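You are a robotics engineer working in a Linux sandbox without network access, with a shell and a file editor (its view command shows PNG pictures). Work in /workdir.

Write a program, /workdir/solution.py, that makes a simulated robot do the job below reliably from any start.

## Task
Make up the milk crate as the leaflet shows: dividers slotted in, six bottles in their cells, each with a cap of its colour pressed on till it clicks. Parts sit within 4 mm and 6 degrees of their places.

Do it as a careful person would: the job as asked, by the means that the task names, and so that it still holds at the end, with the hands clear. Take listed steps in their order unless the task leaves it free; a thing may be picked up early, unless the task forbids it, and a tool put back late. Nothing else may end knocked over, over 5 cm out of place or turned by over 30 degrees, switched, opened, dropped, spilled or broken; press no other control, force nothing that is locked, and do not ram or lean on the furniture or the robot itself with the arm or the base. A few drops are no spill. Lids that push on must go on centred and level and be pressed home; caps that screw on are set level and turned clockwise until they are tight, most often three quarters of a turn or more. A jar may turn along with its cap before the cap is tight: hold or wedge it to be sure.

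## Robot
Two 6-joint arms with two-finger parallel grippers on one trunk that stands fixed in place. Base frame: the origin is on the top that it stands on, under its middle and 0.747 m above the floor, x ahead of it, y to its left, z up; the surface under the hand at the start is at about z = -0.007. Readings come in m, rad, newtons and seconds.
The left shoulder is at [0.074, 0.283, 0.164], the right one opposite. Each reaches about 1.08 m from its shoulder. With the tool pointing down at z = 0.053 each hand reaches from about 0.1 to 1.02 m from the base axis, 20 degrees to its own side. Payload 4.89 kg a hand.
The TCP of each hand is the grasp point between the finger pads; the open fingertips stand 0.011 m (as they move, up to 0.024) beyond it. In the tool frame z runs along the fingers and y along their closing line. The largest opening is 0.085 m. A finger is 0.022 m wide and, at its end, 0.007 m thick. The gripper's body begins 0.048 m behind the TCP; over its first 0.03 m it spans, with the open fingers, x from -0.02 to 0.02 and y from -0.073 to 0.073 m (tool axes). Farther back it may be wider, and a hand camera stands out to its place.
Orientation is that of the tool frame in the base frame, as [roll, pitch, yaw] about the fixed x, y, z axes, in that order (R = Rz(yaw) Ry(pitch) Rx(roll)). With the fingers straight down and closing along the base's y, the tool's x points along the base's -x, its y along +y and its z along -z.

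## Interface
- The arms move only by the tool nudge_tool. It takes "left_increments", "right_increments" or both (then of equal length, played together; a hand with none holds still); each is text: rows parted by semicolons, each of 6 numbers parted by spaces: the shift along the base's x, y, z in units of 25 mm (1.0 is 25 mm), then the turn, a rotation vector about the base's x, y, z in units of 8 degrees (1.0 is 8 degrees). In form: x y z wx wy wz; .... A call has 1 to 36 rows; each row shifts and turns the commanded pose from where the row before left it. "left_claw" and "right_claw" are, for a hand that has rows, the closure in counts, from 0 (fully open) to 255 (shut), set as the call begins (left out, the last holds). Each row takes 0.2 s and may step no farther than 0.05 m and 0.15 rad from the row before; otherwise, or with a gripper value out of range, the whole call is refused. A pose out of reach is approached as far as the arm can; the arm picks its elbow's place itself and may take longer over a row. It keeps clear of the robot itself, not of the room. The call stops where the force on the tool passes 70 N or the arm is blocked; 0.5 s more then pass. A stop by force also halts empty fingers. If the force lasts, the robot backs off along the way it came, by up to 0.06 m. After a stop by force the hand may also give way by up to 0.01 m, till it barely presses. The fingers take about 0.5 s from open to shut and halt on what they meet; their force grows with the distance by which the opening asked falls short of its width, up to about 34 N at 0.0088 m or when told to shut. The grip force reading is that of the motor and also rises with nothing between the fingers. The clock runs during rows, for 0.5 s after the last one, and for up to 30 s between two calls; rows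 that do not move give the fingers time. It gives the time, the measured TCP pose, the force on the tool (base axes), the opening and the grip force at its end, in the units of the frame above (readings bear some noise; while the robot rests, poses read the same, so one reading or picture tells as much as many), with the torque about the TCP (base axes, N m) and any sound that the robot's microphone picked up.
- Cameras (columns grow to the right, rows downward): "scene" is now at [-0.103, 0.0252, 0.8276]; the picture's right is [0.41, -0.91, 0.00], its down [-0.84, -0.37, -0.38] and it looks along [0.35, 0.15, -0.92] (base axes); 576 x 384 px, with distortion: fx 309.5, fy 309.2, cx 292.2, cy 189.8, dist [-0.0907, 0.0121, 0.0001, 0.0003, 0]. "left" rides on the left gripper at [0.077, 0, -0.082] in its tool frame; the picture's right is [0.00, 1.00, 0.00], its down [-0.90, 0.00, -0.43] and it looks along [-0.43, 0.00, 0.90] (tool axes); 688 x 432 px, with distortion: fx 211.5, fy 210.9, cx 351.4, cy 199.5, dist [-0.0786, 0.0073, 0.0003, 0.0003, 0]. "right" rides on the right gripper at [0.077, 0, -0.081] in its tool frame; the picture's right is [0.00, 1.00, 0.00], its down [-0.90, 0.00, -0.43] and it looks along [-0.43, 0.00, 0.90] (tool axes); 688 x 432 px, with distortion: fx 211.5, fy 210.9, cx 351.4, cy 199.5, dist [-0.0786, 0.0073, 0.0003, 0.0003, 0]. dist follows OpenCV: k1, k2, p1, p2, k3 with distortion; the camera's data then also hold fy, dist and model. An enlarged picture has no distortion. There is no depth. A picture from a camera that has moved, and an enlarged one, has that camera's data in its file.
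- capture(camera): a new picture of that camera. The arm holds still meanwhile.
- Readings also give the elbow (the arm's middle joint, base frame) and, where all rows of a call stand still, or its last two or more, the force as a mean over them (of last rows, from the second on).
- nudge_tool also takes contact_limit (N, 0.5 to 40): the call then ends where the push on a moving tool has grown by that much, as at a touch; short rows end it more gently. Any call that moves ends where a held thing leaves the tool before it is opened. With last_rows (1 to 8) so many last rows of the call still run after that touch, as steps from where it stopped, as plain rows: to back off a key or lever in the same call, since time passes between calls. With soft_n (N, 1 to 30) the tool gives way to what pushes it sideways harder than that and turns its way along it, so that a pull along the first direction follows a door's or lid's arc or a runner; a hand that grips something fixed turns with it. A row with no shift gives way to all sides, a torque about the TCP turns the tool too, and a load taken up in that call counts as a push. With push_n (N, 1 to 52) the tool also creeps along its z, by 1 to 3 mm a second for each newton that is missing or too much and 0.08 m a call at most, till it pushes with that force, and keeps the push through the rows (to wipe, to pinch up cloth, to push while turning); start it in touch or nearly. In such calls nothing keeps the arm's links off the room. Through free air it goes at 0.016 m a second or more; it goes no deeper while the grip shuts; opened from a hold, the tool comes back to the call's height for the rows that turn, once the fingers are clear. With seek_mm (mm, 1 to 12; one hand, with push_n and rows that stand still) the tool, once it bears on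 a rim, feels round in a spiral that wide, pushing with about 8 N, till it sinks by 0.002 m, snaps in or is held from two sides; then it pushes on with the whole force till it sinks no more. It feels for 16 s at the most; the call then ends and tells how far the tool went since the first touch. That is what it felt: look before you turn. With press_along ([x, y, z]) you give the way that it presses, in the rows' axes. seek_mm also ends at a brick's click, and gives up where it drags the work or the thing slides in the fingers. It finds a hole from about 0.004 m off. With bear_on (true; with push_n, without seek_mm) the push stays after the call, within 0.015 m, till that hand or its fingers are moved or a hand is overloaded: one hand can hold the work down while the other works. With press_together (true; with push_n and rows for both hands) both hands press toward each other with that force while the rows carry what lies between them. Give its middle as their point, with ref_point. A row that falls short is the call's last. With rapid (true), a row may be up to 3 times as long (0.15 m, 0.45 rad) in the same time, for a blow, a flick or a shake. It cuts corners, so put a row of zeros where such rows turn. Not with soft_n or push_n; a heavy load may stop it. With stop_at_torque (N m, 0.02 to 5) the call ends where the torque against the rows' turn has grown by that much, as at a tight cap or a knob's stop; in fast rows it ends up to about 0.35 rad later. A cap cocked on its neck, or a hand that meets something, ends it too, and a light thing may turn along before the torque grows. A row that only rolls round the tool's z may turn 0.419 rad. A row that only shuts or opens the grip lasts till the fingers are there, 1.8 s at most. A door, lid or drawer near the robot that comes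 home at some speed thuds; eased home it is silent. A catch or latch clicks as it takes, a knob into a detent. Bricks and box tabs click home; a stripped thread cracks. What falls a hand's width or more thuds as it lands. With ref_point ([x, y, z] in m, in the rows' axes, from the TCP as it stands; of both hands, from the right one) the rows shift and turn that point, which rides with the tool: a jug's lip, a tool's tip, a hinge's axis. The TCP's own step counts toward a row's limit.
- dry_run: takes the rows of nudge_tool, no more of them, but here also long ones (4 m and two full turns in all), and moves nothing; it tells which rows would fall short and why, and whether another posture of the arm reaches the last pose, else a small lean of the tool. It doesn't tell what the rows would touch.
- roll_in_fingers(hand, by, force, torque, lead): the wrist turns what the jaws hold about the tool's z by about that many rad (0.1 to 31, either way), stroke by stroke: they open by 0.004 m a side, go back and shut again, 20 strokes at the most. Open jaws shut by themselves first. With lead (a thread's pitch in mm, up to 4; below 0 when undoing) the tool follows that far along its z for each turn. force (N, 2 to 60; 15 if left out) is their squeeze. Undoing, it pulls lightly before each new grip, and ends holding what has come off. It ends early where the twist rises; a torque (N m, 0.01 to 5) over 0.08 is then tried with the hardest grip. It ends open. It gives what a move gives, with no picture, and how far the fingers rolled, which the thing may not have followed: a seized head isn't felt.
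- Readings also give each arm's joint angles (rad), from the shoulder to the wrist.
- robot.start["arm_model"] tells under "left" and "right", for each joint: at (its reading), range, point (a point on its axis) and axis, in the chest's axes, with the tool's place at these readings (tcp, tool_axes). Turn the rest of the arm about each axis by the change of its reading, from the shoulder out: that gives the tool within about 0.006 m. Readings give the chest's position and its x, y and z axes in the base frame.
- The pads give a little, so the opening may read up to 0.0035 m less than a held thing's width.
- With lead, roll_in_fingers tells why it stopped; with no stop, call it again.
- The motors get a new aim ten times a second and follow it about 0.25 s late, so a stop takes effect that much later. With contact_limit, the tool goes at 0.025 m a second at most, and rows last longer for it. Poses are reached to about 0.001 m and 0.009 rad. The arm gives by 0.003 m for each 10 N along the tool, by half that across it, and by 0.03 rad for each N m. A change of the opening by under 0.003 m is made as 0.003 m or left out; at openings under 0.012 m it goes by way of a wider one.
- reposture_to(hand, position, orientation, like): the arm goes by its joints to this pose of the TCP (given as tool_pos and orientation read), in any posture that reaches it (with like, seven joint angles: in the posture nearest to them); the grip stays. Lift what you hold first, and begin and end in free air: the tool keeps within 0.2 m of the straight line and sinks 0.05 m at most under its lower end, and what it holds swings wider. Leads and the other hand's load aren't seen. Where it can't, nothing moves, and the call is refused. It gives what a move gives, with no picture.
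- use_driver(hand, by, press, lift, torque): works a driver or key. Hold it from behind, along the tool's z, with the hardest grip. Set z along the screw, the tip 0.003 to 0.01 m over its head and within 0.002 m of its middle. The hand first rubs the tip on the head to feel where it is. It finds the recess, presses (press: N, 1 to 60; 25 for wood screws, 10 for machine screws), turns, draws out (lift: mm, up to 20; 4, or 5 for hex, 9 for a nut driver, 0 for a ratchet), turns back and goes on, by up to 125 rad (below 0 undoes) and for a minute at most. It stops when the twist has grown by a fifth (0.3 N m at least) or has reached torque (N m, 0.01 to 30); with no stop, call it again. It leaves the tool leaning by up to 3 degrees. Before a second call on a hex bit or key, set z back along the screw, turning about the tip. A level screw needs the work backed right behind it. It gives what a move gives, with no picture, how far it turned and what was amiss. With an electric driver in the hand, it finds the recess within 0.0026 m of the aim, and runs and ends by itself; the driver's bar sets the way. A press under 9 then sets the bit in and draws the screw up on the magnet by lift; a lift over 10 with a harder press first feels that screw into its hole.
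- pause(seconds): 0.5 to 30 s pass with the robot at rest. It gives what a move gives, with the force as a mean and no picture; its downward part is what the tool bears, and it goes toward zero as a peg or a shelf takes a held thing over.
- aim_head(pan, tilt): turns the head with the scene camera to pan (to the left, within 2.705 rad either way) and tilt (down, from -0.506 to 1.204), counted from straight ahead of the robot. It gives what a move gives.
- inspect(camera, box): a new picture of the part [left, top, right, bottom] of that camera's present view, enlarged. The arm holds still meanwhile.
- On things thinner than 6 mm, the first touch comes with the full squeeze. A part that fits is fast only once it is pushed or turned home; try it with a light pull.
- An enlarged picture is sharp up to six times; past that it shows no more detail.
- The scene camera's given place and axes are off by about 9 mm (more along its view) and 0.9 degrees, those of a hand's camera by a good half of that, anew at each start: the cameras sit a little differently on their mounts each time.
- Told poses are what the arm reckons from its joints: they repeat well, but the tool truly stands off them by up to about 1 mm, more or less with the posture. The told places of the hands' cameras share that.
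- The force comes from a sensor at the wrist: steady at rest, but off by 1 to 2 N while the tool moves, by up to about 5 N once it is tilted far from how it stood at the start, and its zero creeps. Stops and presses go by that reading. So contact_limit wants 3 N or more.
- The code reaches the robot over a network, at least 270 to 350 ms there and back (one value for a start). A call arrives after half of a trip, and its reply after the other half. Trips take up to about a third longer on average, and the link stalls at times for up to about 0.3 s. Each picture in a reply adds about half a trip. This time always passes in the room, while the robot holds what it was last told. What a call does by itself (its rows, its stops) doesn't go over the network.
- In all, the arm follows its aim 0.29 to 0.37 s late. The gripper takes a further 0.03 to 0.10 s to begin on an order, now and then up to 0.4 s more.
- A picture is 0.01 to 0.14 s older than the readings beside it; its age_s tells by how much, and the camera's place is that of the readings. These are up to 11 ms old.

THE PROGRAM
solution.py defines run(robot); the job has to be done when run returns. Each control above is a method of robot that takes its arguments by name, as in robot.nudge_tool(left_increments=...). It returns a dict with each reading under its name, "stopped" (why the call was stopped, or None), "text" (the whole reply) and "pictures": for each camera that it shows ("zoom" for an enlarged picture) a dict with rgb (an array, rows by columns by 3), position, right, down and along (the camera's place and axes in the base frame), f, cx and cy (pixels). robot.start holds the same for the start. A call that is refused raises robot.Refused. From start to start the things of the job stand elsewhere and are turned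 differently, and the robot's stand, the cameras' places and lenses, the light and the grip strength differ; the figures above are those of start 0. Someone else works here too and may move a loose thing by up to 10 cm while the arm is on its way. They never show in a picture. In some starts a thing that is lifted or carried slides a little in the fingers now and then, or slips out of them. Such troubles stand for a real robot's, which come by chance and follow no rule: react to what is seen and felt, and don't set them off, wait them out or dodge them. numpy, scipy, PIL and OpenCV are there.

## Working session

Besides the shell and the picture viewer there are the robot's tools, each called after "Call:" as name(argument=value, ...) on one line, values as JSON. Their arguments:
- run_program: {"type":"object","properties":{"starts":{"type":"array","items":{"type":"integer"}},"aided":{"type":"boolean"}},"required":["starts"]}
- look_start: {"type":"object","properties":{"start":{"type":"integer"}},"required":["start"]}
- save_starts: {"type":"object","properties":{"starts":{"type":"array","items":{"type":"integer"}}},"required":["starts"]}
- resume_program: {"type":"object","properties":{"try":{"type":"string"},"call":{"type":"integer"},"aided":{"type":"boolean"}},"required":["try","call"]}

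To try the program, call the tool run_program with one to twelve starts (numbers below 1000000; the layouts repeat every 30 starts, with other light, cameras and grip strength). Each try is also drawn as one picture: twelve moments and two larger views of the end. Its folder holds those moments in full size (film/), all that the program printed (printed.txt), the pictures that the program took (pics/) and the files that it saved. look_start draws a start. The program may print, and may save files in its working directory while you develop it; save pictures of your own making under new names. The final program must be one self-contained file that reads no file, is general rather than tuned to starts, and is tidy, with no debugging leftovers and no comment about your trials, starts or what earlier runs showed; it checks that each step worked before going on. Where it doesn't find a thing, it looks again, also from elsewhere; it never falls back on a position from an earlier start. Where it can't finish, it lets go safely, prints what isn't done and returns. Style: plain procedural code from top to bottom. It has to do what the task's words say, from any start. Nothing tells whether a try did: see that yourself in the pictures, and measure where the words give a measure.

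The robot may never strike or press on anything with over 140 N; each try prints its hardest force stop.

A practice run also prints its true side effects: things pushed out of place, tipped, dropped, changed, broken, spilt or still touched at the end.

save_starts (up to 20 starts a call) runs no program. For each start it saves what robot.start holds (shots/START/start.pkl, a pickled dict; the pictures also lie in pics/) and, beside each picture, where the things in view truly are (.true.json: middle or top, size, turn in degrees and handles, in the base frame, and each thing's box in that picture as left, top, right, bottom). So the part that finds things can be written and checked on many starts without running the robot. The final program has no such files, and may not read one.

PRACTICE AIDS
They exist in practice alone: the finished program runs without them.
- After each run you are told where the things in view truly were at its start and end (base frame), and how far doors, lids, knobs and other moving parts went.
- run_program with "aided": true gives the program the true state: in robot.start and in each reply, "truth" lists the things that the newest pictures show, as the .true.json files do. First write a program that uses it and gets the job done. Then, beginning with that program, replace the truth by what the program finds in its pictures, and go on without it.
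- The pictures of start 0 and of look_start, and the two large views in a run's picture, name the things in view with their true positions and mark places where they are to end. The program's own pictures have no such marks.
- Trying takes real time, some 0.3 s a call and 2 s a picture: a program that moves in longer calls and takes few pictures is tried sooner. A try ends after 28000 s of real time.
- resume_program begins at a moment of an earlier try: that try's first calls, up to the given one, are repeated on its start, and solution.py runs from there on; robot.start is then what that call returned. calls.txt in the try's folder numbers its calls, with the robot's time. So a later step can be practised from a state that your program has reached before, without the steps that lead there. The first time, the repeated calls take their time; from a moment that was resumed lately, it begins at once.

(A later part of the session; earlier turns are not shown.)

```bash
cd /workdir && cat dev/p5_see.py dev/p6_find.py
```

```text
# ---------------------------------------------------------------- pictures
# A view is a picture with its camera's pose. A field tells how well each of its pixels suits a colour.
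# A pose is judged by how sharply that field falls off across the outline that the thing would have there.

HUES = {"wood": (33, 17), "red": (0, 13), "green": (130, 45), "blue": (221, 17)}  # middle and half width, degrees
ACROSS = np.linspace(-1, 1, 6)  # where the field is read, from inside the outline to outside it
STEP = np.array([1, 1, 1, -1, -1, -1]) / 3
LINE = np.array([-1, 1, 3, 3, 1, -1]) / 6


def new_view(job, camera, picture):
    view = SimpleNamespace(
        camera=camera, rgb=picture["rgb"], fields={}, position=np.array(picture["position"]),
        axes=np.stack([picture["right"], picture["down"], picture["along"]], 1),
        focal=np.array([picture["f"], picture.get("fy", picture["f"])]),
        middle=np.array([picture["cx"], picture["cy"]]), bulge=picture.get("dist", (0.0, 0.0))[:2])
    view.hidden = robot_shadow(job, view)
    if camera not in job.gains:
        # Most of the table is bare and grey, which tells the camera's colour cast.
        grey = table_pixels(job, view, view.rgb + 1.0)
        job.gains[camera] = np.nanmedian(grey.mean(1, keepdims=True) / grey, 0)
    return view


def robot_shadow(job, view):
    """A picture that is NaN where the robot and what it holds stand in the view and zero elsewhere."""
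    image = np.zeros(view.rgb.shape[:2], np.float32)
    balls = [(middle + share * half.max() * axes[:, np.argmax(half)], np.median(half))
             for _, middle, axes, half in MAST[1:3] for share in np.linspace(-0.9, 0.9, 30)] + [(0.04 * UP, 0.05)]
    for hand in HANDS:
        middles, radii, links = arm_balls(hand, joints_of(job, hand), hand_balls(finger_gap(job, hand)))
        balls += [*zip(middles[0], 0.9 * radii), *((np.r_[links[0][0][0, :2], z], 0.07) for z in (0.02, 0.1, 0.18))]
    position, axes = camera_pose(job, view)
    circle = np.array([heading(angle) for angle in np.arange(10) * np.pi / 5])
    for middle, radius in balls:
        ahead = (middle - position) @ axes
        if ahead[2] > radius:
            blot_out(image, pixels(view, ahead + radius * unit(np.cross(ahead, circle))))
    for hand in HANDS:
        if job.held[hand]:
            blot_out(image, project(job, view, hull_points(job, held_thing(job, hand))))
    return image


def blot_out(image, corners):
    cv2.fillConvexPoly(image, cv2.convexHull(corners.round().astype(np.int32)), np.nan)


def table_grid(job, middle, reach, step):
    x, y = (np.arange(m - r, m + r + step / 2, step) for m, r in zip(middle, reach))
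    return np.stack(np.meshgrid(x, y, [job.table]), -1).reshape(-1, 3)


def table_pixels(job, view, image):
    return sample(image.astype(np.float32), project(job, view, table_grid(job, (0.3, 0.0), (0.25, 0.5), 0.01)))


def camera_pose(job, view):
    mount = job.mounts[view.camera]
    return view.position + view.axes @ mount[:3], view.axes @ turn(mount[3:])


def pixels(view, points):
    """Where points that are given in the camera's axes show in the picture."""
    flat = points[..., :2] / np.maximum(points[..., 2:], 0.002)
    square = np.minimum(flat[..., :1] ** 2 + flat[..., 1:] ** 2, 9)
    return np.clip(view.middle + view.focal * flat * (1 + square * (view.bulge[0] + view.bulge[1] * square)), -9e3, 9e3)


def project(job, view, points):
    position, axes = camera_pose(job, view)
    return pixels(view, (points - position) @ axes)


def sample(image, places):
    """The picture's values at these pixels; NaN outside it."""
    rows = np.resize(places, (len(places) // 1024 + 1, 1024, 2)).astype(np.float32)
    values = cv2.remap(image, rows, None, cv2.INTER_LINEAR, borderValue=(np.nan,) * 3)
    return values.reshape(-1, *image.shape[2:])[:len(places)]


def field(job, view, name):
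    if name not in view.fields:
        rgb = cv2.GaussianBlur(view.rgb.astype(np.float32), (0, 0), 0.7) * job.gains[view.camera]
        hue, saturation, value = cv2.split(cv2.cvtColor(rgb, cv2.COLOR_RGB2HSV))
        strength = saturation * value / (value + 20)
        if name == "paper":
            white = np.log(rgb.min(2) + 10)
            result = np.clip((white - np.nanmedian(table_pixels(job, view, white))) / 0.4, 0, 1)
        elif name == "glass":
            result = np.minimum(cv2.morphologyEx(np.log(rgb + 10), cv2.MORPH_GRADIENT, np.ones((3, 3))).max(2) / 0.25, 1)
        elif name == "dark line":
            width = int(np.clip(view.focal[0] / 60, 2, 15)) * 2 + 1
            result = np.minimum(cv2.morphologyEx(np.log(value + 15), cv2.MORPH_BLACKHAT, np.ones((width, width))), 1)
        elif name == "light wood":
            light = cv2.morphologyEx(np.log(value + 10), cv2.MORPH_TOPHAT, np.ones((19, 19)))
            result = np.minimum(light / 0.6, 1) * field(job, view, "wood")
        else:
            middle, half = HUES[name]
            off = np.abs((hue - middle + 180) % 360 - 180)
            result = np.clip((half - off) / 5 + 0.5, 0, 1) * np.clip((strength - 0.08) / 0.28, 0, 1)
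        view.fields[name] = result.astype(np.float32)
    return view.fields[name]


def edges_of(solid, profile=STEP):
    """A solid's edges in short pieces: middle, extent, the normals of the two faces that meet there, profile."""
    is_round, middle, axes, half = solid
    if is_round:
        corners = np.array([half[0] * 1.006 * heading(angle) for angle in np.arange(24) * np.pi / 12])
    else:
        corners = np.array([(1, 1, 0), (-1, 1, 0), (-1, -1, 0), (1, -1, 0)]) * half
    following = np.roll(corners, -1, 0)
    sides, rise = unit(np.cross(following - corners, UP)), half[2] * UP
    pieces = []
    for a, b, side, last_side in zip(corners, following, sides, np.roll(sides, 1, 0)):
        for start, end, face in ((a + rise, b + rise, UP), (a - rise, b - rise, -UP), (a - rise, a + rise, last_side)):
            count = int(6 * np.linalg.norm(end - start) / max(*half, 0.06)) + 1
            extent = (end - start) / count
            pieces += [np.r_[middle + axes @ (start + (i + 0.5) * extent), axes @ extent, axes @ side, axes @ face,
                             profile] for i in range(count)]
    return np.array(pieces)


def contrast(view, image, edges, positions, axes, margin):
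    """For each pose, in the camera's axes: how well the field suits the outline, and what share of that is seen."""
    points, extents, first, second = (edges[:, i:i + 3] for i in (0, 3, 6, 9))
    eyes = -np.einsum("ni,nij->nj", positions, axes)
    a, b = (eyes @ normals.T - np.sum(points * normals, 1) for normals in (first, second))
    pose, piece = np.nonzero(a * b < 0)
    rays = points[piece] - eyes[pose]
    outward = unit(first[piece] * np.abs(b[pose, piece, None]) + second[piece] * np.abs(a[pose, piece, None]))
    lengths = np.linalg.norm(np.cross(extents[piece], unit(rays)), axis=1)
    on, beside = (pixels(view, np.einsum("nij,nj->ni", axes[pose], r)) for r in (rays, rays + margin * outward))
    values = sample(image, (on[:, None] + ACROSS[:, None] * (beside - on)[:, None]).reshape(-1, 2))
    drops = np.sum(values.reshape(-1, len(ACROSS)) * edges[piece, 12:], 1)
    shares = lengths / np.bincount(pose, lengths, len(eyes))[pose]
    return [np.bincount(pose, shares * part, len(eyes)) for part in (np.nan_to_num(drops), np.isfinite(drops))]


def scores(job, views, images, edges, positions, axes, margin):
    """For each pose in the base frame: the contrast along all that the views see of its outline."""
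    axes = np.broadcast_to(axes, (len(positions), 3, 3))
    poses = [camera_pose(job, view) for view in views]
    total, seen = np.sum([contrast(view, image, edges, (positions - place) @ frame, frame.T @ axes, margin)
                          for view, image, (place, frame) in zip(views, images, poses)], 0)
    return pooled(total, seen, len(views))


def pooled(total, seen, count):
    """A mean over what was seen in so many views, drawn toward zero where that is little."""
    return total / (0.75 * seen + 0.25 * np.sqrt(count))


def best_fit(merit, spread, margins):
    """The offsets, of about this spread, at which merit(offsets, margin) peaks; found by narrowing random draws."""
    chance, spread = np.random.default_rng(0), np.array(spread, float)
    free = np.count_nonzero(spread)
    best, steps = 0 * spread, np.diag(spread)
    for margin in np.r_[np.geomspace(*margins, 4 + 2 * free), [margins[1]] * free]:
        draws = chance.normal(size=(15 * free, len(steps) + len(spread)))
        draws = draws @ np.r_[steps, np.diag(spread) * 0.1 * margin / margins[0]]
        trials = best + np.r_[draws, -draws]
        far = np.sum((trials / np.maximum(spread, 1e-9)) ** 2, 1)
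        leaders = trials[np.argsort(0.001 * far - merit(trials, margin))[:6 * free]]
        best, steps = leaders.mean(0), (leaders - best) / np.sqrt(len(leaders))
    return best, merit(best[None], margins[1])[0]


# ---------------------------------------------------------------- finding things

TABLE_MIDDLE, TABLE_REACH = np.array([0.25, 0.0]), np.array([0.5, 0.8])
LABEL = drum(BOTTLE_RADIUS, 0.026, 0.096)
RACK_SEATS = (("long divider", RACK_PITCH), ("short divider", 0.0), ("short divider", -RACK_PITCH))
MOUTH = edges_of(drum(0.0163, BOTTLE_HEIGHT - 0.0001, BOTTLE_HEIGHT), LINE)
BARE_GLASS = np.r_[edges_of(drum(0.0275, 0.001, 0.1), LINE), edges_of(drum(0.0175, 0.122, 0.145), LINE)]
BARE_GLASS = BARE_GLASS[(BARE_GLASS[:, 2] < 0.026) | (BARE_GLASS[:, 2] > 0.125)]
CRATE_CORNERS = np.array(list(itertools.product((-0.5, 0.5), (-0.5, 0.5), (0, 1)))) * CRATE
USUAL_SCORE = {"leaflet": 0.35, "crate": 0.75, "rack": 0.4, "bottle": 0.65, "cap": 0.85, **dict.fromkeys(BOARDS, 0.8)}


def rack_outline(seats):
    return np.concatenate([edges_of(block([0.12, 0.12, WALL]))] +
                          [edges_of(block(BOARDS[kind], WALL, seat)) for kind, seat in seats])


def outlines():
    """For each kind, the edges of its coloured part."""
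    edges = {kind: edges_of(solids[0]) for kind, solids in SOLIDS.items()}
    edges["rack"] = rack_outline(RACK_SEATS)
    edges["leaflet"] = np.r_[edges["leaflet"], edges_of(sheet(0.39, 0.065, 0.0, 0.06), -STEP),
                             edges_of(sheet(0.39, 0.05, 0.0, 0.19), -STEP)]  # the two rows of drawings
    edges["bottle"] = np.r_[edges_of(LABEL), edges_of(drum(BOTTLE_RADIUS, 0.096, 0.1), -STEP)[1::3]]
    return edges


def hull_points(job, thing):
    edges = job.outlines[thing.kind]
    return in_base(thing, edges[:, :3] + 0.002 * edges[:, 6:9])


def attitudes(kind):
    """The ways that a thing can rest on the table, as (offset of its frame, axes)."""
    count = {"leaflet": 48, "rack": 24, "crate": 12, "bottle": 1, "cap": 1}.get(kind, 0)
    ways = [(np.zeros(3), turn(-i * 2 * np.pi / max(count, 24) * UP)) for i in range(count)]
    if kind == "leaflet":
        return [(offset, axes) for offset, axes in ways if axes[0, 1] > 0.45]
    if kind == "bottle" or kind in BOARDS:
        _, middle, _, half = LABEL if kind == "bottle" else SOLIDS[kind][0]
        lying = turn(np.arange(12)[:, None] * np.pi / 12 * UP) @ turn([np.pi / 2, 0.0, 0.0])
        ways += [(half[1] * UP - axes @ middle, axes) for axes in lying]
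    return ways


def unexplained(job, views, colour, but=None):
    """The fields of a colour, without what the robot and the known things cover."""
    images = [field(job, view, colour) + view.hidden for view in views]
    for thing in job.things:
        if but is None or but is not thing and but is not thing.home:
            for view, image in zip(views, images):
                blot_out(image, project(job, view, hull_points(job, thing)))
    return images


def mouths(job, view, places):
    """How clearly a bottle's mouth, a thin dark ring, shows near each place at a standing bottle's height."""
    step = 0.002
    if "rings" not in view.fields:
        grid = table_grid(job, TABLE_MIDDLE, TABLE_REACH, step)
        light = cv2.GaussianBlur(np.log(view.rgb.mean(2, dtype=np.float32) + 10), (0, 0), 0.6)
        flat = sample(light, project(job, view, grid + BOTTLE_HEIGHT * UP)).reshape(-1, len(np.unique(grid[:, 0])))
        rings = 0
        for angle in np.arange(20) * np.pi / 10:
            inside, on, outside = (np.roll(flat, np.round(radius / step * heading(angle)[:2]).astype(int), (1, 0))
                                   for radius in (0.0115, 0.0163, 0.021))
            rings += np.nan_to_num(np.clip((np.minimum(inside, outside) - on) / 0.12, -0.5, 1)) / 20
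        view.fields["rings"] = np.mean([cv2.dilate(rings, np.ones((n, n))) for n in (3, 7, 11, 17)], 0)
    return (sample(view.fields["rings"], (places[:, :2] - TABLE_MIDDLE + TABLE_REACH) / step) +
            sample(view.hidden, project(job, view, places + BOTTLE_HEIGHT * UP)))


def likeness(job, views, images, kind, positions, axes, margin=0.012):
    """How well the views show such a thing at each position: about 1 where it is there."""
    result = scores(job, views, images, job.outlines[kind], positions, axes, margin) / USUAL_SCORE[kind]
    if kind == "bottle" and axes[2, 2] > 0.9:
        rings = [mouths(job, view, positions) for view in views]
        return 1.2 * result + 0.6 * pooled(np.nansum(rings, 0), np.isfinite(rings).sum(0), len(views))
    return result


def candidates(job, views, images, kind, colour, places):
    """The few poses on the table that best suit a thing of this kind."""
    found, kept = [], []
    middles = places + {"cap": 0.01, "bottle": 0.04, "crate": 0.05, "rack": 0.02}.get(kind, 0) * UP
    hints = [sample(cv2.blur(cv2.dilate(np.nan_to_num(image), np.ones((5, 5))), (9, 9)) + 0 * image,
                    project(job, view, middles)) for view, image in zip(views, images)]
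    hints = pooled(np.nansum(hints, 0), np.isfinite(hints).sum(0), len(views))
    places = places[np.argsort(-hints)[:min(800 if colour in ("wood", "paper") else 200, np.sum(hints > 0.05))]]
    for offset, axes in attitudes(kind) if len(places) else ():
        merit = likeness(job, views, images, kind, places + offset, axes, 0.018)
        found += [(merit[i], places[i], offset, axes) for i in np.argsort(-merit)[:100]]
    for _, place, offset, axes in sorted(found, key=lambda pose: -pose[0]):
        if len(kept) < 8 and all(np.linalg.norm(place - other) > 0.035 for other, _ in kept):
            kept.append((place, new_thing(kind, place + offset, axes, colour)))
    return [thing for _, thing in kept]


def refine(job, views, images, edges, start, spread, margins, frame=LEVEL):
    """The score and the pose at which the edges best suit the fields, within a spread of shifts and turns."""
    position, axes = start
    pivot = axes @ edges[:, :3].mean(0)

    def poses(offsets):
        turns = turn(offsets[..., 3:] @ frame.T)
        return position + offsets[..., :3] @ frame.T + pivot - turns @ pivot, turns @ axes

    offset, score = best_fit(lambda offsets, margin: scores(job, views, images, edges, *poses(offsets), margin),
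                             spread, margins)
    return score, poses(offset)


def settle(job, views, images, thing):
    """Refines a candidate's pose. A lying bottle's label looks much alike four ways; the bare glass tells which."""
    lying = thing.kind == "bottle" and not is_upright(thing)
    middle, fits = in_base(thing, LABEL[1]), []
    for spin in turn(np.arange(4 if lying else 1)[:, None] * np.pi / 2 * UP):
        start = middle + spin @ (thing.position - middle), spin @ thing.axes
        score, pose = refine(job, views, images, job.outlines[thing.kind], start,
                             [0.004, 0.004, 0, 0, 0, 0.2 if lying else 0.1], (0.015, 0.003 if lying else 0.008))
        if lying:
            glass = [field(job, view, "glass") + view.hidden for view in views]
            score += scores(job, views, glass, BARE_GLASS, pose[0][None], pose[1], 0.006)[0]
        fits.append((score, pose))
    thing.position, thing.axes = max(fits, key=lambda fit: fit[0])[1]


def find(job, views, colour, kinds, places, least):
    """Adds to the known things those of these kinds that the views show at one of the places, the clearest first."""
    kinds, images = list(kinds), unexplained(job, views, colour)
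    places = places[solid_distance(places + 0.03 * UP, solids_of(job.things) + MAST) > 0.01]
    options = [thing for kind in sorted(set(kinds)) for thing in candidates(job, views, images, kind, colour, places)]
    while options:
        merits = [likeness(job, views, images, thing.kind, thing.position[None], thing.axes)[0] for thing in options]
        if max(merits) < least:
            break
        thing = options[np.argmax(merits)]
        settle(job, views, images, thing)
        job.things.append(thing)
        kinds.remove(thing.kind)
        images = unexplained(job, views, colour)
        options = [other for other in options if other.kind in kinds and
                   solid_distance(middle_of(other), solids_of([thing])) > 0.012]


def shift(job, thing, position, axes):
    """Gives the thing a new pose; what stands in it goes along."""
    if thing.kind == "crate" and axes[:, 0] @ thing.axes[:, 0] < 0:
        axes = turn(np.pi * UP) @ axes
    spin = axes @ thing.axes.T
    for other in job.things:
        if other.home is thing:
            other.position, other.axes = position + spin @ (other.position - thing.position), spin @ other.axes
    thing.position, thing.axes = position, axes


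def find_again(job, views, thing, least):
    """Looks for a known thing round about its place. Tells whether it was found."""
    known = job.things
    job.things = [other for other in known if other is not thing and other.home is not thing]
    count = len(job.things)
    find(job, views, thing.colour, [thing.kind], table_grid(job, middle_of(thing)[:2], (0.12, 0.12), 0.01), least)
    found, job.things = job.things[count:], known
    if found:
        shift(job, thing, found[0].position, found[0].axes)
    return bool(found)


def keep_track(job, views):
    """Follows the loose things that no longer show at their places but clearly do nearby."""
    for thing in job.things:
        if thing.home is None and thing.kind != "leaflet":
            images = unexplained(job, views, thing.colour, thing)
            here = likeness(job, views, images, thing.kind, thing.position[None], thing.axes)[0]
            if here < 0.35:
                find_again(job, views, thing, 0.55 + max(here, 0))


def measure(job, views, thing):
    """Fits the pose of a thing that is seen from near by. Tells whether it is where it was taken to be."""
    if thing.kind == "bottle" and is_upright(thing):
        images, edges, least = [field(job, view, "dark line") + view.hidden for view in views], MOUTH, 0.25
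    elif thing.kind == "cap":
        images, edges, least = [field(job, view, thing.colour) + view.hidden for view in views], job.outlines["cap"], 0.3
    else:
        images, edges, least = unexplained(job, views, thing.colour, thing), job.outlines[thing.kind], 0.15
    spin = 0 if thing.colour != "wood" and is_upright(thing) else 0.04
    score, pose = refine(job, views, images, edges, (thing.position, thing.axes), [0.004, 0.004, 0, 0, 0, spin],
                         (0.012, 0.002))
    if score > least:
        shift(job, thing, *pose)
    return score > least


def calibrate(job, views, crate, height_doubt):
    """Fits how a camera sits on its mount, and the crate's pose with it, to that camera's close-ups of the crate."""
    corners, seen = CRATE_CORNERS[1::2], []
    for view in views:
        shown = [view], [field(job, view, "wood") + view.hidden], job.outlines["crate"]
        _, pose = refine(job, *shown, (crate.position, crate.axes), [0.008] * 3 + [0, 0, 0.04], (0.025, 0.003))
        score, pose = refine(job, *shown, pose, [0.001] * 3 + [0.01] * 3, (0.003, 0.001))
        if score > 0.2:
            seen.append((view, project(job, view, pose[0] + corners @ pose[1].T)))

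    def misses(x):
        points = crate.position + x[6:9] + corners @ (turn(x[9] * UP) @ crate.axes).T
        result = [x[:3] / 0.01, x[3:6] / 0.015, [x[8] / height_doubt]]
        for view, places in seen:
            ahead = ((points - view.position) @ view.axes - x[:3]) @ turn(x[3:6])
            result.append(((pixels(view, ahead) - places) / view.focal * ahead[:, 2:] / 0.0005).ravel())
        return np.concatenate(result)

    fit = least_squares(misses, np.zeros(10), loss="soft_l1", x_scale=0.001)
    if len(seen) < 4 or np.abs(fit.fun).mean() > 2:
        return False
    job.mounts[views[0].camera] = fit.x[:6]
    shift(job, crate, crate.position + fit.x[6:9], turn(fit.x[9] * UP) @ crate.axes)
    return True
```

```bash
cd /workdir && cat dev/p7_grip.py dev/p8_survey.py
```

```text
# ---------------------------------------------------------------- choosing grips
# A hold is the pose of a thing in the tool frame. A grip is a hand, a hold, and the tool poses that lead to it.

WIDTH = {"long divider": 0.004, "short divider": 0.004, "bottle": 2 * NECK_RADIUS, "cap": 2 * CAP_RADIUS}
CRUISE = 0.18  # over the table: higher than all that stands on it
HOVER = 0.06


def new_hold(tilt, height, width, depth, aside=0.0):
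    """The pads pinch the thing's axis at `height`, `depth` behind their tips and `aside` from their middle."""
    axes = tool_axes(0.0, tilt).T
    position = np.array([aside, 0.0, tip_length(width) - depth]) - height * axes[:, 2]
    return SimpleNamespace(position=position, axes=axes, width=width, tilt=tilt)


def holds_for(thing):
    width = WIDTH[thing.kind]
    if thing.kind in BOARDS:
        # A short divider is held off its middle, where it crosses the long one.
        return [new_hold(0.0, 0.056, width, 0.02, 0.0 if thing.kind == "long divider" else 0.022)]
    if thing.kind == "cap":
        return [new_hold(tilt, 0.0075, width, 0.005 - 0.004 * abs(tilt), -0.006 * np.sign(tilt))
                for tilt in (0, 0.25, -0.25, 0.5, -0.5, 0.75, -0.75)]
    if is_upright(thing):
        return [new_hold(tilt, 0.135, width, 0.012) for tilt in (0, 0.3, -0.3, 0.6, -0.6, 0.9, -0.9, 1.2)]
    return [new_hold(tilt, 0.08, 2 * BOTTLE_RADIUS, 0.014) for tilt in (-1.0, -0.8, -1.25, -1.5)]


def tool_poses(kind, position, axes, hold):
    """The tool poses at which the held thing has this pose, or one that is alike."""
    spins = np.arange(0, 2 * np.pi - 0.01, np.pi if kind in BOARDS else np.pi / 12)
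    tool = axes @ turn(spins[:, None] * UP) @ hold.axes.T
    return position - tool @ hold.position, tool


def clearance(job, hand, positions, axes, balls, solids):
    """For each tool pose the least room to the things about; -1 where the arm can't take that pose."""
    joints = inverse(hand, positions, axes)
    result = np.full(len(joints), -1.0)
    able = within_limits(joints)
    if able.any():
        room, spare = room_left(hand, joints[able], balls, solids, job.table - 0.02)
        room[:, :len(LINK_OF_BALL)] -= 0.008
        result[able] = np.where(spare.min(1) > 0, room.min(1), -1.0)
    return result


def obstacles(job, thing):
    """The solids that the hand has to keep off while it takes or sets this thing."""
    homes = ("crate", "rack", *BOARDS) if thing.kind in BOARDS else ()
    return solids_of([other for other in job.things if other is not thing and other.kind not in homes])


def highest(job, hand, position, axes, balls, solids, most):
    """The highest place, up to `most` above this one, that the tool can go straight up to."""
    line = position + np.linspace(0, max(most, 0), 12)[:, None] * UP
    room = clearance(job, hand, line, axes, balls, solids)
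    return line[max(np.sum(np.cumprod(room > min(room[0] - 0.002, 0.004))) - 1, 0)]


def rise(job, hand, height):
    """Goes straight up to this height, or as near to it as the arm can."""
    position, axes = job.aim[hand]
    top = highest(job, hand, position, axes, riding_balls(job, hand), [], height - position[2])
    if top[2] > position[2] + 0.002:
        glide(job, hand, top)


def grips_on(job, thing):
    """The grips that have room at the thing, the best first."""
    grips, solids = [], obstacles(job, thing)
    for hand, hold in itertools.product(job.calibrated, holds_for(thing)):
        opening = min(hold.width + 0.022, FULL_GAP)
        positions, axes = tool_poses(thing.kind, thing.position, thing.axes, hold)
        offsets = [0, -0.5 * HOVER * axes[..., 2], -HOVER * axes[..., 2], 0.03 * UP]
        room = np.min([clearance(job, hand, positions + offset, axes, hand_balls(opening), solids)
                       for offset in offsets], 0)
        joints = inverse(hand, positions, axes)
        least, most = swing_range(hand, joints_of(job, hand)[0], solids_of(job.things))
        able = (room > 0.003) & (np.abs(axes[:, 2, 1]) < 0.15) & (joints[:, 0] > least) & (joints[:, 0] < most)
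        costs = (4 * abs(hold.tilt - holds_for(thing)[0].tilt) + 100 * np.maximum(0.018 - room, 0)
                 + 0.3 * effort(joints_of(job, hand), joints) + np.maximum(1.2 - joints[:, 2], 0))
        grips += [SimpleNamespace(thing=thing, hand=hand, hold=hold, opening=opening, position=positions[i],
                                  axes=axes[i], cost=costs[i]) for i in np.flatnonzero(able)]
    return sorted(grips, key=lambda grip: grip.cost)


def settings(job, grip, goal, start):
    """The tool poses that set the held thing at the goal, the best first, each with the place to come down from."""
    thing, hand, hold = grip.thing, grip.hand, grip.hold
    positions, axes = tool_poses(thing.kind, goal.position, goal.axes, hold)
    # A cap waits back along the fingers, where it leaves the camera a view of the bottle's mouth.
    over = positions - 0.09 * axes[..., 2] if goal.position[2] > 0.1 else positions + (CRUISE - WALL) * UP
    balls, solids = hand_balls(hold.width + 0.012), obstacles(job, thing)
    room = np.min([clearance(job, hand, at, axes, balls, solids) for at in (positions, positions + 0.03 * UP, over)], 0)
    joints = inverse(hand, positions, axes)
    least, most = swing_range(hand, start[0], solids)
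    costs = 100 * np.maximum(0.015 - room, 0) + 0.5 * effort(start, joints)
    if thing.kind == "bottle":
        # The fingers open across the crate, where the walls stand firm; the short dividers would swing aside.
        costs += 8 * np.abs(axes[:, :, 1] @ goal.axes[:, 0])
    return [(positions[i], axes[i], over[i]) for i in np.argsort(costs) if room[i] > 0.002 and least < joints[i, 0] < most]


def can_carry(job, grip, goal):
    """Whether the hand has a free way to the grip and on to the goal. Notes where it comes from and lifts to."""
    hand, thing = grip.hand, grip.thing
    balls, near = hand_balls(grip.opening), obstacles(job, thing)
    loaded = np.r_[hand_balls(grip.hold.width), load_balls(thing.kind, grip.hold)]
    hover = grip.position - HOVER * grip.axes[:, 2]
    grip.lookout = highest(job, hand, hover, grip.axes, balls, near, job.table + CRUISE + 0.025 - hover[2])
    grip.lifted = highest(job, hand, grip.position, grip.axes, loaded, near,
                          max(job.table + CRUISE - thing.position[2], 0.03))
    poses = inverse(hand, np.array([grip.lookout, grip.position, grip.lifted]), grip.axes)
    ends = settings(job, grip, goal, poses[2])
    if not ends or grip.lifted[2] < grip.position[2] + 0.015:
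        return False
    position, axes, over = ends[0]
    others = solids_of([other for other in job.things if other is not thing])
    return (plan_way(job, hand, joints_of(job, hand), poses, balls, solids_of(job.things)) is not None and
            plan_way(job, hand, poses[2], inverse(hand, np.array([over, position]), axes), loaded, others) is not None)


def choose_grip(job, errands):
    """The best grip that serves one of the errands (thing, place), with its place; None where there is none."""
    options = [(grip, place) for thing, place in errands for grip in grips_on(job, thing)]
    options.sort(key=lambda option: option[0].cost - urgency(option[0].thing))
    return next(((grip, place) for grip, place in options if can_carry(job, grip, goal_of(job, place))), None)


def urgency(thing):
    """A bottle that stands within the sweep of a shoulder hinders that arm, so it goes first."""
    distance = min(np.linalg.norm((thing.position - SHOULDER * MIRROR[hand])[:2]) for hand in HANDS)
    return 100 * max(0.25 - distance, 0) if thing.kind == "bottle" and is_upright(thing) else 0.0


# ---------------------------------------------------------------- looking round

COLUMNS = {"blue": -CELL, "green": 0.0, "red": CELL}  # along the crate, as the leaflet has them
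STOCK = [("paper", ["leaflet"]), ("wood", ["crate"]), ("wood", ["rack"]), ("wood", [kind for kind, _ in RACK_SEATS]),
         *((colour, ["bottle", "cap"] * 2) for colour in COLUMNS)]
LOOKING_HEIGHT = 0.38
VANTAGES = (((0.46, -0.12), np.pi, 0.4), ((0.14, -0.1), -np.pi / 2, 0.3), ((0.25, -0.66), np.pi / 2, 0.45))
# Close-ups of the crate, as the tool's turn, its tilt and its distance.
CLOSE_UPS = ((-1.6, -0.5, 0.22), (-1.6, 0, 0.3), (-1.6, 0, 0.09), (1.6, 0, 0.09), (1.6, 0, 0.3), (1.6, -0.5, 0.22))


def look(job, camera):
    return new_view(job, camera, job.robot.capture(camera=camera)["pictures"][camera])


def look_closely(job, view, points):
    places = project(job, view, points)
    box = np.r_[np.maximum(places.min(0) - 12, 0), np.minimum(places.max(0) + 12, view.rgb.shape[1::-1])]
    reply = job.robot.inspect(camera=view.camera, box=[int(side) for side in box])
    return new_view(job, view.camera, reply["pictures"]["zoom"])


def known(job, kind):
    return next((thing for thing in job.things if thing.kind == kind), None)


def forget(job, thing):
    job.things = [other for other in job.things if other is not thing]


def missing(job, colour, kinds):
    things = job.things + [grip.thing for grip in job.held.values() if grip]
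    return list((Counter(kinds) - Counter(thing.kind for thing in things if thing.colour == colour)).elements())


def take_stock(job, views, least):
    """Finds in the views what is not known yet. Tells whether all is known then."""
    for colour, kinds in STOCK:
        wanted = missing(job, colour, kinds)
        if not wanted or kinds[0] in BOARDS and not known(job, "rack"):
            continue
        if colour == "paper":
            places = table_grid(job, (0.45, 0.0), (0.25, 0.4), 0.015)
        elif colour == "wood":
            places = table_grid(job, (0.35, 0.0), (0.3, 0.55), 0.015)
        else:
            places = table_grid(job, TABLE_MIDDLE, TABLE_REACH - 0.03, 0.01)
        find(job, views, colour, wanted, places, least)
        rack = known(job, "rack")
        if rack and wanted == ["rack"]:
            job.things += [new_thing(kind, in_base(rack, [0.0, seat, WALL]), rack.axes, home=rack)
                           for kind, seat in RACK_SEATS]
    return not any(missing(job, *entry) for entry in STOCK)


def overview(job):
    """Views of the whole table. The shoulders don't turn for them, since a bottle may stand unseen in their sweep."""
    free = [hand for hand in HANDS if not job.held[hand]]
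    for hand in free:
        rise(job, hand, LOOKING_HEIGHT)
        travel(job, hand, *forward(hand, [joints_of(job, hand)[0], -0.2, 1.63, 1.18, np.pi / 2, 0.0])[:2], FULL_GAP)
    views = [look(job, camera) for camera in job.mounts]
    for hand, target in itertools.product(free, ((0.0, -0.5, 0.0), (0.1, 0.2, 0.0))):
        knuckle = job.aim[hand][0] - HAND * job.aim[hand][1][:, 2]
        way = target * MIRROR[hand] - knuckle
        axes = tool_axes(np.arctan2(way[1], way[0]), 0.75)
        if travel(job, hand, knuckle + HAND * axes[:, 2], axes):
            views.append(look(job, hand))
    return views


def search(job, least=0.4):
    """Looks from more and more places till all things are known. Returns the views."""
    views = overview(job)
    keep_track(job, views)
    complete = take_stock(job, views, least)
    for (place, yaw, tilt), hand in itertools.product(VANTAGES, HANDS):
        pose = [*place, LOOKING_HEIGHT] * MIRROR[hand], tool_axes(yaw * MIRROR[hand][1], tilt)
        if not complete and not job.held[hand] and travel(job, hand, *pose):
            views += [look(job, hand), look(job, "scene")]
            complete = take_stock(job, views, least) or take_stock(job, views[-2:], 0.55)
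    return views


def calibrate_hand(job, hand):
    """Takes the close-ups of the crate that tell how this hand's camera sits. Returns the wide views from there."""
    crate, views, close_ups = known(job, "crate"), [], []
    top = in_base(crate, CRATE[2] * UP)
    swing = inverse(hand, top, tool_axes(np.pi))[0]
    for spin, tilt, distance in CLOSE_UPS:
        axes = tool_axes(np.pi + MIRROR[hand][1] * (swing + spin), tilt)
        if any(travel(job, hand, top - (distance + more) * axes[:, 2], axes, FULL_GAP) for more in (0, 0.04, 0.08)):
            views.append(look(job, hand))
            close_ups.append(look_closely(job, views[-1], in_base(crate, CRATE_CORNERS)))
    if close_ups and calibrate(job, close_ups, crate, 0.0005 if job.calibrated else 0.01):
        job.calibrated.append(hand)
        for thing in job.things:
            if crate is not thing and crate is not thing.home:
                thing.position = thing.position + (crate.position[2] - job.table) * UP
        job.table = crate.position[2]
    return views


def survey(job):
    """Finds all things roughly, calibrates the hands' cameras, and then finds them anew in all that was seen."""
    job.reading = job.robot.aim_head(pan=0.0, tilt=1.2)
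    views = search(job, 0.25)
    if known(job, "crate") and known(job, "rack"):
        for hand in HANDS:
            views += calibrate_hand(job, hand)
        measure(job, views, known(job, "rack"))
        job.things = [thing for thing in job.things if thing.colour not in COLUMNS]
        if not take_stock(job, views, 0.35):
            search(job)
```

```bash
cd /workdir && cat dev/p9_handle.py dev/pa_main.py dev/w_trace.py dev/f_grip.py dev/f_steps.py
```

```text
# ---------------------------------------------------------------- taking and setting
# A place is a pose in the frame of its home, the crate or the rack; without a home it is a pose on the table.

CAP_SEAT = 0.136  # the foot of a cap that is home, over the foot of its bottle
PRESS_GAP = 0.016
# Heights over its seat: where a thing is still clear of all, where it meets the edges, and where it counts as in.
ENTRY = {"cap": (0.025, 0.01, 0.0055), "bottle": (0.1, 0.074, 0.03), **dict.fromkeys(BOARDS, (0.09, 0.058, 0.005))}


def occupant(job, kind, position):
    """The thing of this kind that has been set in the crate there."""
    return next((thing for thing in job.things if thing.kind == kind and thing.home is known(job, "crate") and
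                 np.linalg.norm((thing.position - position)[:2]) < 0.025), None)


def goal_of(job, place):
    """The place in the base frame. A cap's place follows its bottle."""
    if place.home is None:
        return place
    goal = new_thing(place.kind, in_base(place.home, place.position), place.home.axes @ place.axes, place.colour)
    bottle = occupant(job, "bottle", goal.position)
    if place.kind == "cap" and bottle:
        goal.position = bottle.position + CAP_SEAT * UP
    return goal


def place_of(thing):
    frame = thing.home or new_thing("table", np.zeros(3))
    return new_thing(thing.kind, (thing.position - frame.position) @ frame.axes, frame.axes.T @ thing.axes,
                     thing.colour, thing.home)


def nearest_pose(job, hand, goal, hold):
    """The tool pose, nearest to the present one, at which a thing that is held so has the goal's pose."""
    spin = yaw_of(goal.axes.T @ job.aim[hand][1] @ hold.axes)
    axes = goal.axes @ turn((np.pi * round(spin / np.pi) if goal.kind in BOARDS else spin) * UP) @ hold.axes.T
    return goal.position - axes @ hold.position, axes


def is_holding(job, hand):
    width = job.held[hand].hold.width
    return abs(finger_gap(job, hand) - width) < min(0.005, 0.6 * width)


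def feel(job, hand, position, step, force=4):
    """Goes to the position or till something is touched. Tells how far short of it the tool stays."""
    glide(job, hand, position, step=step, contact_limit=force)
    return np.linalg.norm(job.aim[hand][0] - position)


def note_rack(job):
    rack = known(job, "rack")
    job.outlines["rack"] = rack_outline([(thing.kind, place_of(thing).position[1])
                                         for thing in job.things if thing.home is rack])


def close_in(job, grip):
    """Brings the open hand over the thing, looking till it is sure of it. Returns the position to grip at, or None."""
    hand, thing = grip.hand, grip.thing
    planned = middle_of(thing)
    for looks in range(5):
        before, views = middle_of(thing), [look(job, hand)]
        keep_track(job, views)
        if not measure(job, views, thing.home if thing.home and thing.kind in BOARDS else thing):
            if thing.home is None:
                forget(job, thing)
            search(job)
            return None
        position, axes = nearest_pose(job, hand, thing, grip.hold)
        room = clearance(job, hand, position[None], axes, hand_balls(grip.opening), obstacles(job, thing))[0]
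        if room < 0.001 or np.linalg.norm(middle_of(thing) - planned) > 0.015:
            break
        glide(job, hand, position - HOVER * axes[:, 2], axes)
        if looks and np.linalg.norm(middle_of(thing) - before) < 0.003:
            return position
    rise(job, hand, grip.lookout[2])
    return None


def take(job, grip):
    """Grips the thing and lifts it. Tells whether the fingers closed on it."""
    hand = grip.hand
    if not travel(job, hand, grip.lookout, grip.axes, grip.opening, [grip.position, grip.lifted]):
        return False
    position = close_in(job, grip)
    if position is None:
        return False
    hover = job.aim[hand][0]
    job.held[hand] = grip
    if feel(job, hand, position, 0.005) < 0.004:
        set_fingers(job, hand, 0.0, 3)
    if not is_holding(job, hand):
        job.held[hand] = None
        set_fingers(job, hand, grip.opening)
        glide(job, hand, hover)
        rise(job, hand, grip.lookout[2])
        return False
    forget(job, grip.thing)
    note_rack(job)
    if glide(job, hand, position + 0.025 * UP, step=0.01):
        rise(job, hand, grip.lifted[2])
    return True


def measure_hold(job, view, grip):
    """Fits where a cap or a bottle's neck lies between the fingers: it may have slid there."""
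    thing, (position, axes) = held_thing(job, grip.hand), tool_pose(job, grip.hand)
    name, edges, pitch = (thing.colour, job.outlines["cap"], 0.02) if thing.kind == "cap" else ("dark line", MOUTH, 0)
    score, pose = refine(job, [view], [field(job, view, name)], edges, (thing.position, thing.axes),
                         [0.003, 0.0007, 0.003, 0, pitch, 0], (0.008, 0.0015), axes)
    if score > 0.3:
        grip.hold.position, grip.hold.axes = (pose[0] - position) @ axes * [1, 0, 1], axes.T @ pose[1]


def square_up(job, hand, seat):
    """Pushes a held divider's foot on a wall of the crate. That levels it in the fingers and tells how low it hangs."""
    crate, axes = known(job, "crate"), job.aim[hand][1]
    across = axes[:, 1]
    middle = seat + across * (across @ (crate.position - seat)) + (CRATE[2] - WALL) * UP
    walls = middle + np.outer([-1, 1], across * (np.abs(across @ crate.axes).round() @ (CRATE - 0.007) / 2))
    room = clearance(job, hand, walls, axes, hand_balls(0.004), obstacles(job, job.held[hand].thing))
    wall = walls[np.argmax(np.minimum(room, 0.02) - 0.01 * np.linalg.norm(walls - seat, axis=1))]
    if room.max() > 0.003 and travel(job, hand, wall + 0.05 * UP, axes, then=[wall]):
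        feel(job, hand, wall + 0.004 * UP, 0.005)
        feel(job, hand, wall - 0.015 * UP, 0.0015, 13)
        seat = seat + (job.aim[hand][0][2] - wall[2]) * UP
        glide(job, hand, job.aim[hand][0] + 0.032 * UP)
    return seat


def lower(job, hand, seat):
    """Feels the held thing down into its seat, and steps aside where it lands on an edge. Tells whether it is in."""
    grip, axes, position = job.held[hand], job.aim[hand][1], seat
    start, entry, slack = ENTRY[grip.thing.kind]
    glide(job, hand, seat + start * UP, step=0.02)
    for attempt in range(7):
        for height, step in ((entry + 0.004, 0.004), (entry - 0.004, 0.0006), (-0.005, entry / 16)):
            if job.aim[hand][0][2] > seat[2] + height and feel(job, hand, position + height * UP, step):
                break
        touching, before = job.aim[hand][0], job.reading
        if touching[2] < seat[2] + slack or not is_holding(job, hand):
            return is_holding(job, hand)
        if touching[2] < seat[2] + entry - 0.005:
            break
        if grip.thing.kind in BOARDS:
            # Under a light push, the torque about its middle tells which end bears on the rim.
            glide(job, hand, touching - 0.0012 * UP)
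            force, torque = (np.subtract(job.reading[hand + key], before[hand + key]) for key in ("_force", "_torque"))
            end = np.sign(np.cross(UP, torque) @ axes[:, 0] - force[2] * grip.hold.position[0])
            position = position - 0.0016 * end * axes[:, 0]
            grip.hold.position = grip.hold.position + [0.0016 * end, 0.0, 0.0]
        else:
            position = seat + 0.002 * heading(attempt * 0.8 * np.pi)
        above = touching + 0.003 * UP
        play(job, hand, [above, above, np.r_[position[:2], above[2]]], [axes] * 3)
    return False


def release(job, hand, goal, home):
    grip, job.held[hand] = job.held[hand], None
    set_fingers(job, hand, grip.hold.width + 0.012)
    grip.thing.position, grip.thing.axes, grip.thing.home = goal.position, goal.axes, home
    job.things.append(grip.thing)
    note_rack(job)
    glide(job, hand, job.aim[hand][0] + 0.03 * UP, step=0.012)
    rise(job, hand, max(job.aim[hand][0][2] + 0.04, job.table + CRUISE))


def put(job, hand, place):
    """Carries the held thing to the place, sets it there and lets go. Tells whether that worked."""
    grip = job.held[hand]
    for _ in range(5):
        goal = goal_of(job, place)
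        if not any(is_holding(job, hand) and travel(job, hand, over, axes, then=[position])
                   for position, axes, over in settings(job, grip, goal, joints_of(job, hand))[:8]):
            return False
        views = [look(job, hand)]
        if grip.hold.width in (WIDTH["bottle"], WIDTH["cap"]):
            measure_hold(job, views[0], grip)
        keep_track(job, views)
        support = place.kind == "cap" and occupant(job, "bottle", goal.position) or place.home
        if support and not measure(job, views, support):
            search(job)
        elif np.linalg.norm(goal_of(job, place).position - goal.position) < 0.015:
            goal = goal_of(job, place)
            height = job.aim[hand][0][2]
            position, axes = nearest_pose(job, hand, goal, grip.hold)
            glide(job, hand, np.r_[position[:2], height], axes)
            if place.kind in BOARDS and place.home.kind == "crate":
                position = square_up(job, hand, position)
            if lower(job, hand, position):
                release(job, hand, goal, place.home)
                return True
            rise(job, hand, height)
    return False


def let_go(job, hand):
    """Empties the hand: what it still holds is set down on whatever is below."""
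    if is_holding(job, hand):
        feel(job, hand, np.r_[job.aim[hand][0][:2], job.table + 0.02], 0.005)
    set_fingers(job, hand, job.held[hand].opening)
    job.held[hand] = None
    rise(job, hand, job.table + 0.3)


def press_home(job, hand, cap):
    """Presses on the middle of a cap with the fingertips till it clicks. Tells whether it is home."""
    finger = SimpleNamespace(thing=cap, hand=hand, hold=new_hold(0.0, CAP_HEIGHT, PRESS_GAP, 0.0))
    if not any(travel(job, hand, position + 0.05 * UP, axes, then=[position])
               for position, axes, _ in settings(job, finger, cap, joints_of(job, hand))):
        return False
    seat = cap.position
    if not measure(job, [look(job, hand)], cap) or np.linalg.norm(cap.position - seat) > 0.008:
        return False
    position, axes = nearest_pose(job, hand, cap, finger.hold)
    glide(job, hand, position + 0.014 * UP, axes, step=0.012, gap=PRESS_GAP)
    job.heard = ""
    proud = feel(job, hand, position - 0.004 * UP, 0.002) - 0.004
    for force in (35, 52):
        if "snap" not in job.heard and proud < 0.007:
            play(job, hand, [job.aim[hand][0]] * 6, [axes] * 6, push_n=force)
    glide(job, hand, job.aim[hand][0] + 0.04 * UP, step=0.015)
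    job.aim[hand] = np.r_[job.aim[hand][0][:2], tool_pose(job, hand)[0][2]], axes
    rise(job, hand, position[2] + 0.05)
    return "snap" in job.heard


def transfer(job, grip, place):
    hand, thing, origin = grip.hand, grip.thing, place_of(grip.thing)
    if not take(job, grip):
        return
    if put(job, hand, place):
        if thing.kind == "cap" and place.home and not press_home(job, hand, thing):
            thing.home = None
        elif thing.kind == "bottle":
            measure(job, [look(job, hand)], thing)
    elif not put(job, hand, origin):
        let_go(job, hand)
        search(job)


# ---------------------------------------------------------------- the job


def steps_left(job):
    """The empty places of the crate, step by step as the leaflet has them."""
    crate, rows = known(job, "crate"), (CELL / 2, -CELL / 2)
    steps = [[new_thing("long divider", WALL * UP, home=crate)],
             [new_thing("short divider", [x, 0.0, WALL], turn(np.pi / 2 * UP), home=crate) for x in rows],
             *([new_thing("bottle", [x, y, WALL], LEVEL, colour, crate) for colour, x in COLUMNS.items()] for y in rows),
             [new_thing("cap", [x, y, WALL + CAP_SEAT], LEVEL, colour, crate) for colour, x in COLUMNS.items() for y in rows]]
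    steps = [[place for place in step if not occupant(job, place.kind, goal_of(job, place).position)] for step in steps]
    return [step for step in steps if step]


def free_spots(job, thing):
    """A few places on the open table, well apart, that both hands are likely to reach."""
    spots = table_grid(job, (0.32, 0.0), (0.18, 0.36), 0.02)
    room = solid_distance(spots + 0.03 * UP, solids_of([other for other in job.things if other is not thing]) + MAST)
    bases = np.min([np.linalg.norm((spots - SHOULDER * MIRROR[hand])[:, :2], axis=1) for hand in HANDS], 0)
    chosen = []
    for i in np.argsort(0.1 * np.abs(spots[:, 1]) - np.minimum(room, 0.11)):
        if room[i] > 0.06 and bases[i] > 0.28 and all(np.linalg.norm(spots[i] - spot) > 0.08 for spot in chosen):
            chosen.append(spots[i])
    return [new_thing(thing.kind, spot, LEVEL, thing.colour) for spot in chosen[:5]]


def advance(job, places):
    """Fills one of the places, or else stands up or brings nearer a thing for it. Tells whether there was a way."""
    loose = [thing for thing in job.things if thing.home is not known(job, "crate")]
    wanted = [(thing, place) for thing in loose for place in places
              if (thing.kind, thing.colour) == (place.kind, place.colour)]
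    for errands in ([(thing, place) for thing, place in wanted if is_upright(thing)],
                    [(thing, spot) for thing in loose if thing.kind not in BOARDS and
                     any(thing is other for other, _ in wanted) for spot in free_spots(job, thing)]):
        choice = choose_grip(job, errands)
        if choice:
            transfer(job, *choice)
            return True
    return False


def make_up(job):
    survey(job)
    idle = 0
    for _ in range(40):
        if not known(job, "crate") or not steps_left(job) or idle > 2:
            break
        for hand in HANDS:
            if hand not in job.calibrated:
                calibrate_hand(job, hand)
        if not advance(job, steps_left(job)[0]):
            idle += 1
            search(job)


def run(robot):
    job = SimpleNamespace(robot=robot, reading=robot.start, heard="", table=-0.005, things=[], outlines=outlines(),
                          held=dict.fromkeys(HANDS), gains={}, calibrated=[],
                          mounts={camera: np.zeros(6) for camera in ("scene", *HANDS)})
    job.aim = {hand: tool_pose(job, hand) for hand in HANDS}
    try:
        make_up(job)
    except robot.Refused as refusal:
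        print("The robot refused a move:", refusal)
    for hand in HANDS:
        if job.held[hand]:
            let_go(job, hand)
        rise(job, hand, job.table + 0.3)
    if not known(job, "crate"):
        print("Not done: the crate was not found.")
    elif steps_left(job):
        print("Not done:", ", ".join(f"{place.colour} {place.kind}" for step in steps_left(job) for place in step))
    else:
        print("The crate is made up.")


# ======================= DEV WRAPPER (not part of the solution)
import pickle,time,copy,traceback
np.set_printoptions(precision=4,suppress=True,linewidth=200)
D=SimpleNamespace(log=[],truth=[],job=None,n=0,stack=[],cpu=time.process_time(),seen={},cap=650,fails=0,maxfails=4)
def truth_things(truth):
    T=[]
    for t in truth:
        k=[k for k in ('cap','bottle','crate','long divider','short divider','rack') if k in t['name']]
        if not k: continue
        n=t['name']; col='green' if 'semi' in n or 'green' in n else 'blue' if 'whole' in n or 'blue' in n else 'red' if k[0] in('cap','bottle') else 'wood'
        o=new_thing(k[0],np.array(t['centre'])-t['size'][2]/2*UP,turn(np.radians(t['yaw'])*UP),col); o.tilt=t['tilt']; o.centre=np.array(t['centre']); o.h=t['size'][2]/2; T.append(o)
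    return T
def say(*a): D.fails+=a[0]=='!FAILED'; print('%6.1f #%d'%(D.job.reading['t'] if D.job else 0,D.n),' '*len(D.stack),*a)
def err(t,frame=LEVEL):
    c=[o for o in truth_things(D.truth) if o.kind==t.kind and o.colour==t.colour]
    if not c: return '?'
    o=min(c,key=lambda o:np.linalg.norm(o.centre-in_base(t,o.h*UP))); e=(in_base(t,o.h*UP)-o.centre)@frame*1000
    y=np.degrees((yaw_of(t.axes@o.axes.T)+np.pi/2)%np.pi-np.pi/2)
    return 'err %.1f %.1f %.1f'%tuple(e)+(' yaw %.1f'%y if t.colour=='wood' else '')+(' tilt %d'%o.tilt if o.tilt else '')
class Spy:
    def __init__(s,r): s.r=r; s.start=r.start; s.Refused=r.Refused
    def __getattr__(s,name):
        def call(**k):
            if D.n>D.cap or D.fails>D.maxfails: raise RuntimeError('cap')
            r=getattr(s.r,name)(**k); D.n+=1
            if name=='capture': D.truth=r.get('truth',[])
            if r.get('stopped') and 'as much as was asked' not in r['stopped']: say('!STOP',r['stopped'])
            if 'out of reach' in r['text']: say('!REACH')
            if r.get('heard') and r['heard']!='snap': say('!HEARD',r['heard'])
            return r
        return call
def wrap(name,before=None,after=None):
    f=globals()[name]
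    def g(*a,**k):
        c=before(*a,**k) if before else None
        D.stack.append(name)
        try: r=f(*a,**k)
        finally: D.stack.pop()
        if after: after(r,c,*a,**k)
        return r
    globals()[name]=g
def state(job): return pickle.dumps({k:v for k,v in vars(job).items() if k not in('robot','reading','outlines')}|{'reading':{k:v for k,v in job.reading.items() if k!='pictures'}})
def _v(r,c,job,cam,pic):
    D.job=job; D.log.append(dict(pic,rgb=None,camera=cam,n=D.n,k=sum('camera' in v for v in D.log),stack=list(D.stack),truth=D.truth,state=state(job)))
wrap('new_view',None,_v)
def _score(r,c,*a,**k): D.score=r[0]
wrap('refine',None,_score)
nm=lambda t:'%s %s'%(t.colour,t.kind) if t.colour!='wood' else t.kind
wrap('survey',lambda job:setattr(D,'job',job),lambda r,c,job:say('survey done, table %.4f cpu %.0f'%(job.table,time.process_time()-D.cpu)))
wrap('search',lambda job,*a:say('!SEARCH' if 'survey' not in D.stack or job.calibrated else 'search',[m for e in STOCK for m in missing(job,*e)] if job.things else ''))
wrap('take_stock',lambda job,*a:len(job.things),lambda r,c,job,v,l:say('stock',len(v),r,[m for e in STOCK for m in missing(job,*e)],[(nm(t),middle_of(t).round(3).tolist(),'' if is_upright(t) else 'lying') for t in job.things[c:] if c>1 or not is_upright(t)]))
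wrap('calibrate',None,lambda r,c,job,v,crate,h:say('calibrate' if r else '!calibrate',v[0].camera,len(v),r,err(crate)))
wrap('find_again',lambda job,v,t,l:middle_of(t),lambda r,c,job,v,t,l:r and say('!MOVED',nm(t),c.round(3),middle_of(t).round(3),'' if is_upright(t) else 'lying',err(t)))
wrap('measure',lambda job,v,t:t.position,lambda r,c,job,v,t:say('measure' if r else '!measure',D.stack[-1],nm(t),'%.2f'%D.score,'by %.1f'%(1000*np.linalg.norm(t.position-c)),err(t,tool_pose(job,v[0].camera)[1]) if v[0].camera!='scene' else ''))
wrap('measure_hold',lambda job,v,g:(g.hold.position,g.hold.axes),lambda r,c,job,v,g:say('hold',g.thing.kind,'%.2f'%D.score,'by',((g.hold.position-c[0])*1000).round(1),'%.1f'%np.degrees(turn_between(c[1],g.hold.axes)[1]),err(held_thing(job,g.hand),tool_pose(job,g.hand)[1])))
def _t(job,g,p): D.log.append(dict(n=D.n,state=state(job),stack=['transfer'])); say('---',nm(g.thing),g.hand,'tilt',g.hold.tilt,g.thing.position.round(3),'->',p.position.round(3),'' if p.home else 'ASIDE','cpu %.0f'%(time.process_time()-D.cpu))
wrap('transfer',_t)
wrap('feel',None,lambda r,c,job,h,p,s,*a:r and say('touch',D.stack[-1][:5],'%.1f'%(1000*(job.aim[h][0][2]-D.seat[2]) if D.stack[-1]=='lower' else r*1000)))
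wrap('lower',lambda job,h,s:setattr(D,'seat',s)); wrap('square_up')
for _n in ('take','put','lower','press_home','advance'): wrap(_n,None,lambda r,c,job,*a,_n=_n:r or say('!FAILED',_n,[round(finger_gap(job,h),4) for h in HANDS]))
wrap('close_in'); wrap('calibrate_hand'); wrap('let_go',lambda *a:say('!LETGO'))
def _p(r,c,job,h,P,A,gap=None,**k):
    if 'push_n' in k: say('push',k['push_n'],job.heard,'top %.1f'%(1000*(tool_pose(job,h)[0][2]-tip_length(PRESS_GAP)-job.table)))
    elif D.stack and D.stack[-1]=='lower' and len(P)==1 and job.reading[h+'_force'][2]>1.5: say('tq %.2f'%(np.cross(UP,job.reading[h+'_torque'])@A[-1][:,0]))
wrap('play',None,_p)
_run=run
def run(robot):
    try: _run(Spy(robot))
    except RuntimeError: say('!CAPPED')
    except Exception: print('!EXC',traceback.format_exc(-2))
    say('end cpu %.0f'%(time.process_time()-D.cpu))
    pickle.dump(D.log,open('log.pkl','wb'))
    print('\n'*3000)
# fault injection: grip off along the tool's x / z and pitched
_ci=close_in
D.rng=None
def close_in(job,g):
    p=_ci(job,g)
    if D.rng is None: D.rng=np.random.default_rng(int(abs(job.table)*1e7))
    if p is None or not is_upright(g.thing): return p
    A=job.aim[g.hand][1]; B=g.thing.kind in BOARDS
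    dx=D.rng.choice([-1,1])*D.rng.uniform(.002,.005 if B else .004); dz=D.rng.uniform(0,.004 if B else .002); dp=D.rng.uniform(-.045,.045)*(g.thing.kind!='bottle')
    say('!INJECT',round(dx*1000,1),round(dz*1000,1),round(np.degrees(dp),1))
    glide(job,g.hand,job.aim[g.hand][0]+dx*A[:,0],A@turn([0,dp,0]))
    return p+dx*A[:,0]+dz*UP
_sl=steps_left
def steps_left(job): return [s for s in _sl(job) if s[0].kind in BOARDS]
D.cap=250
```

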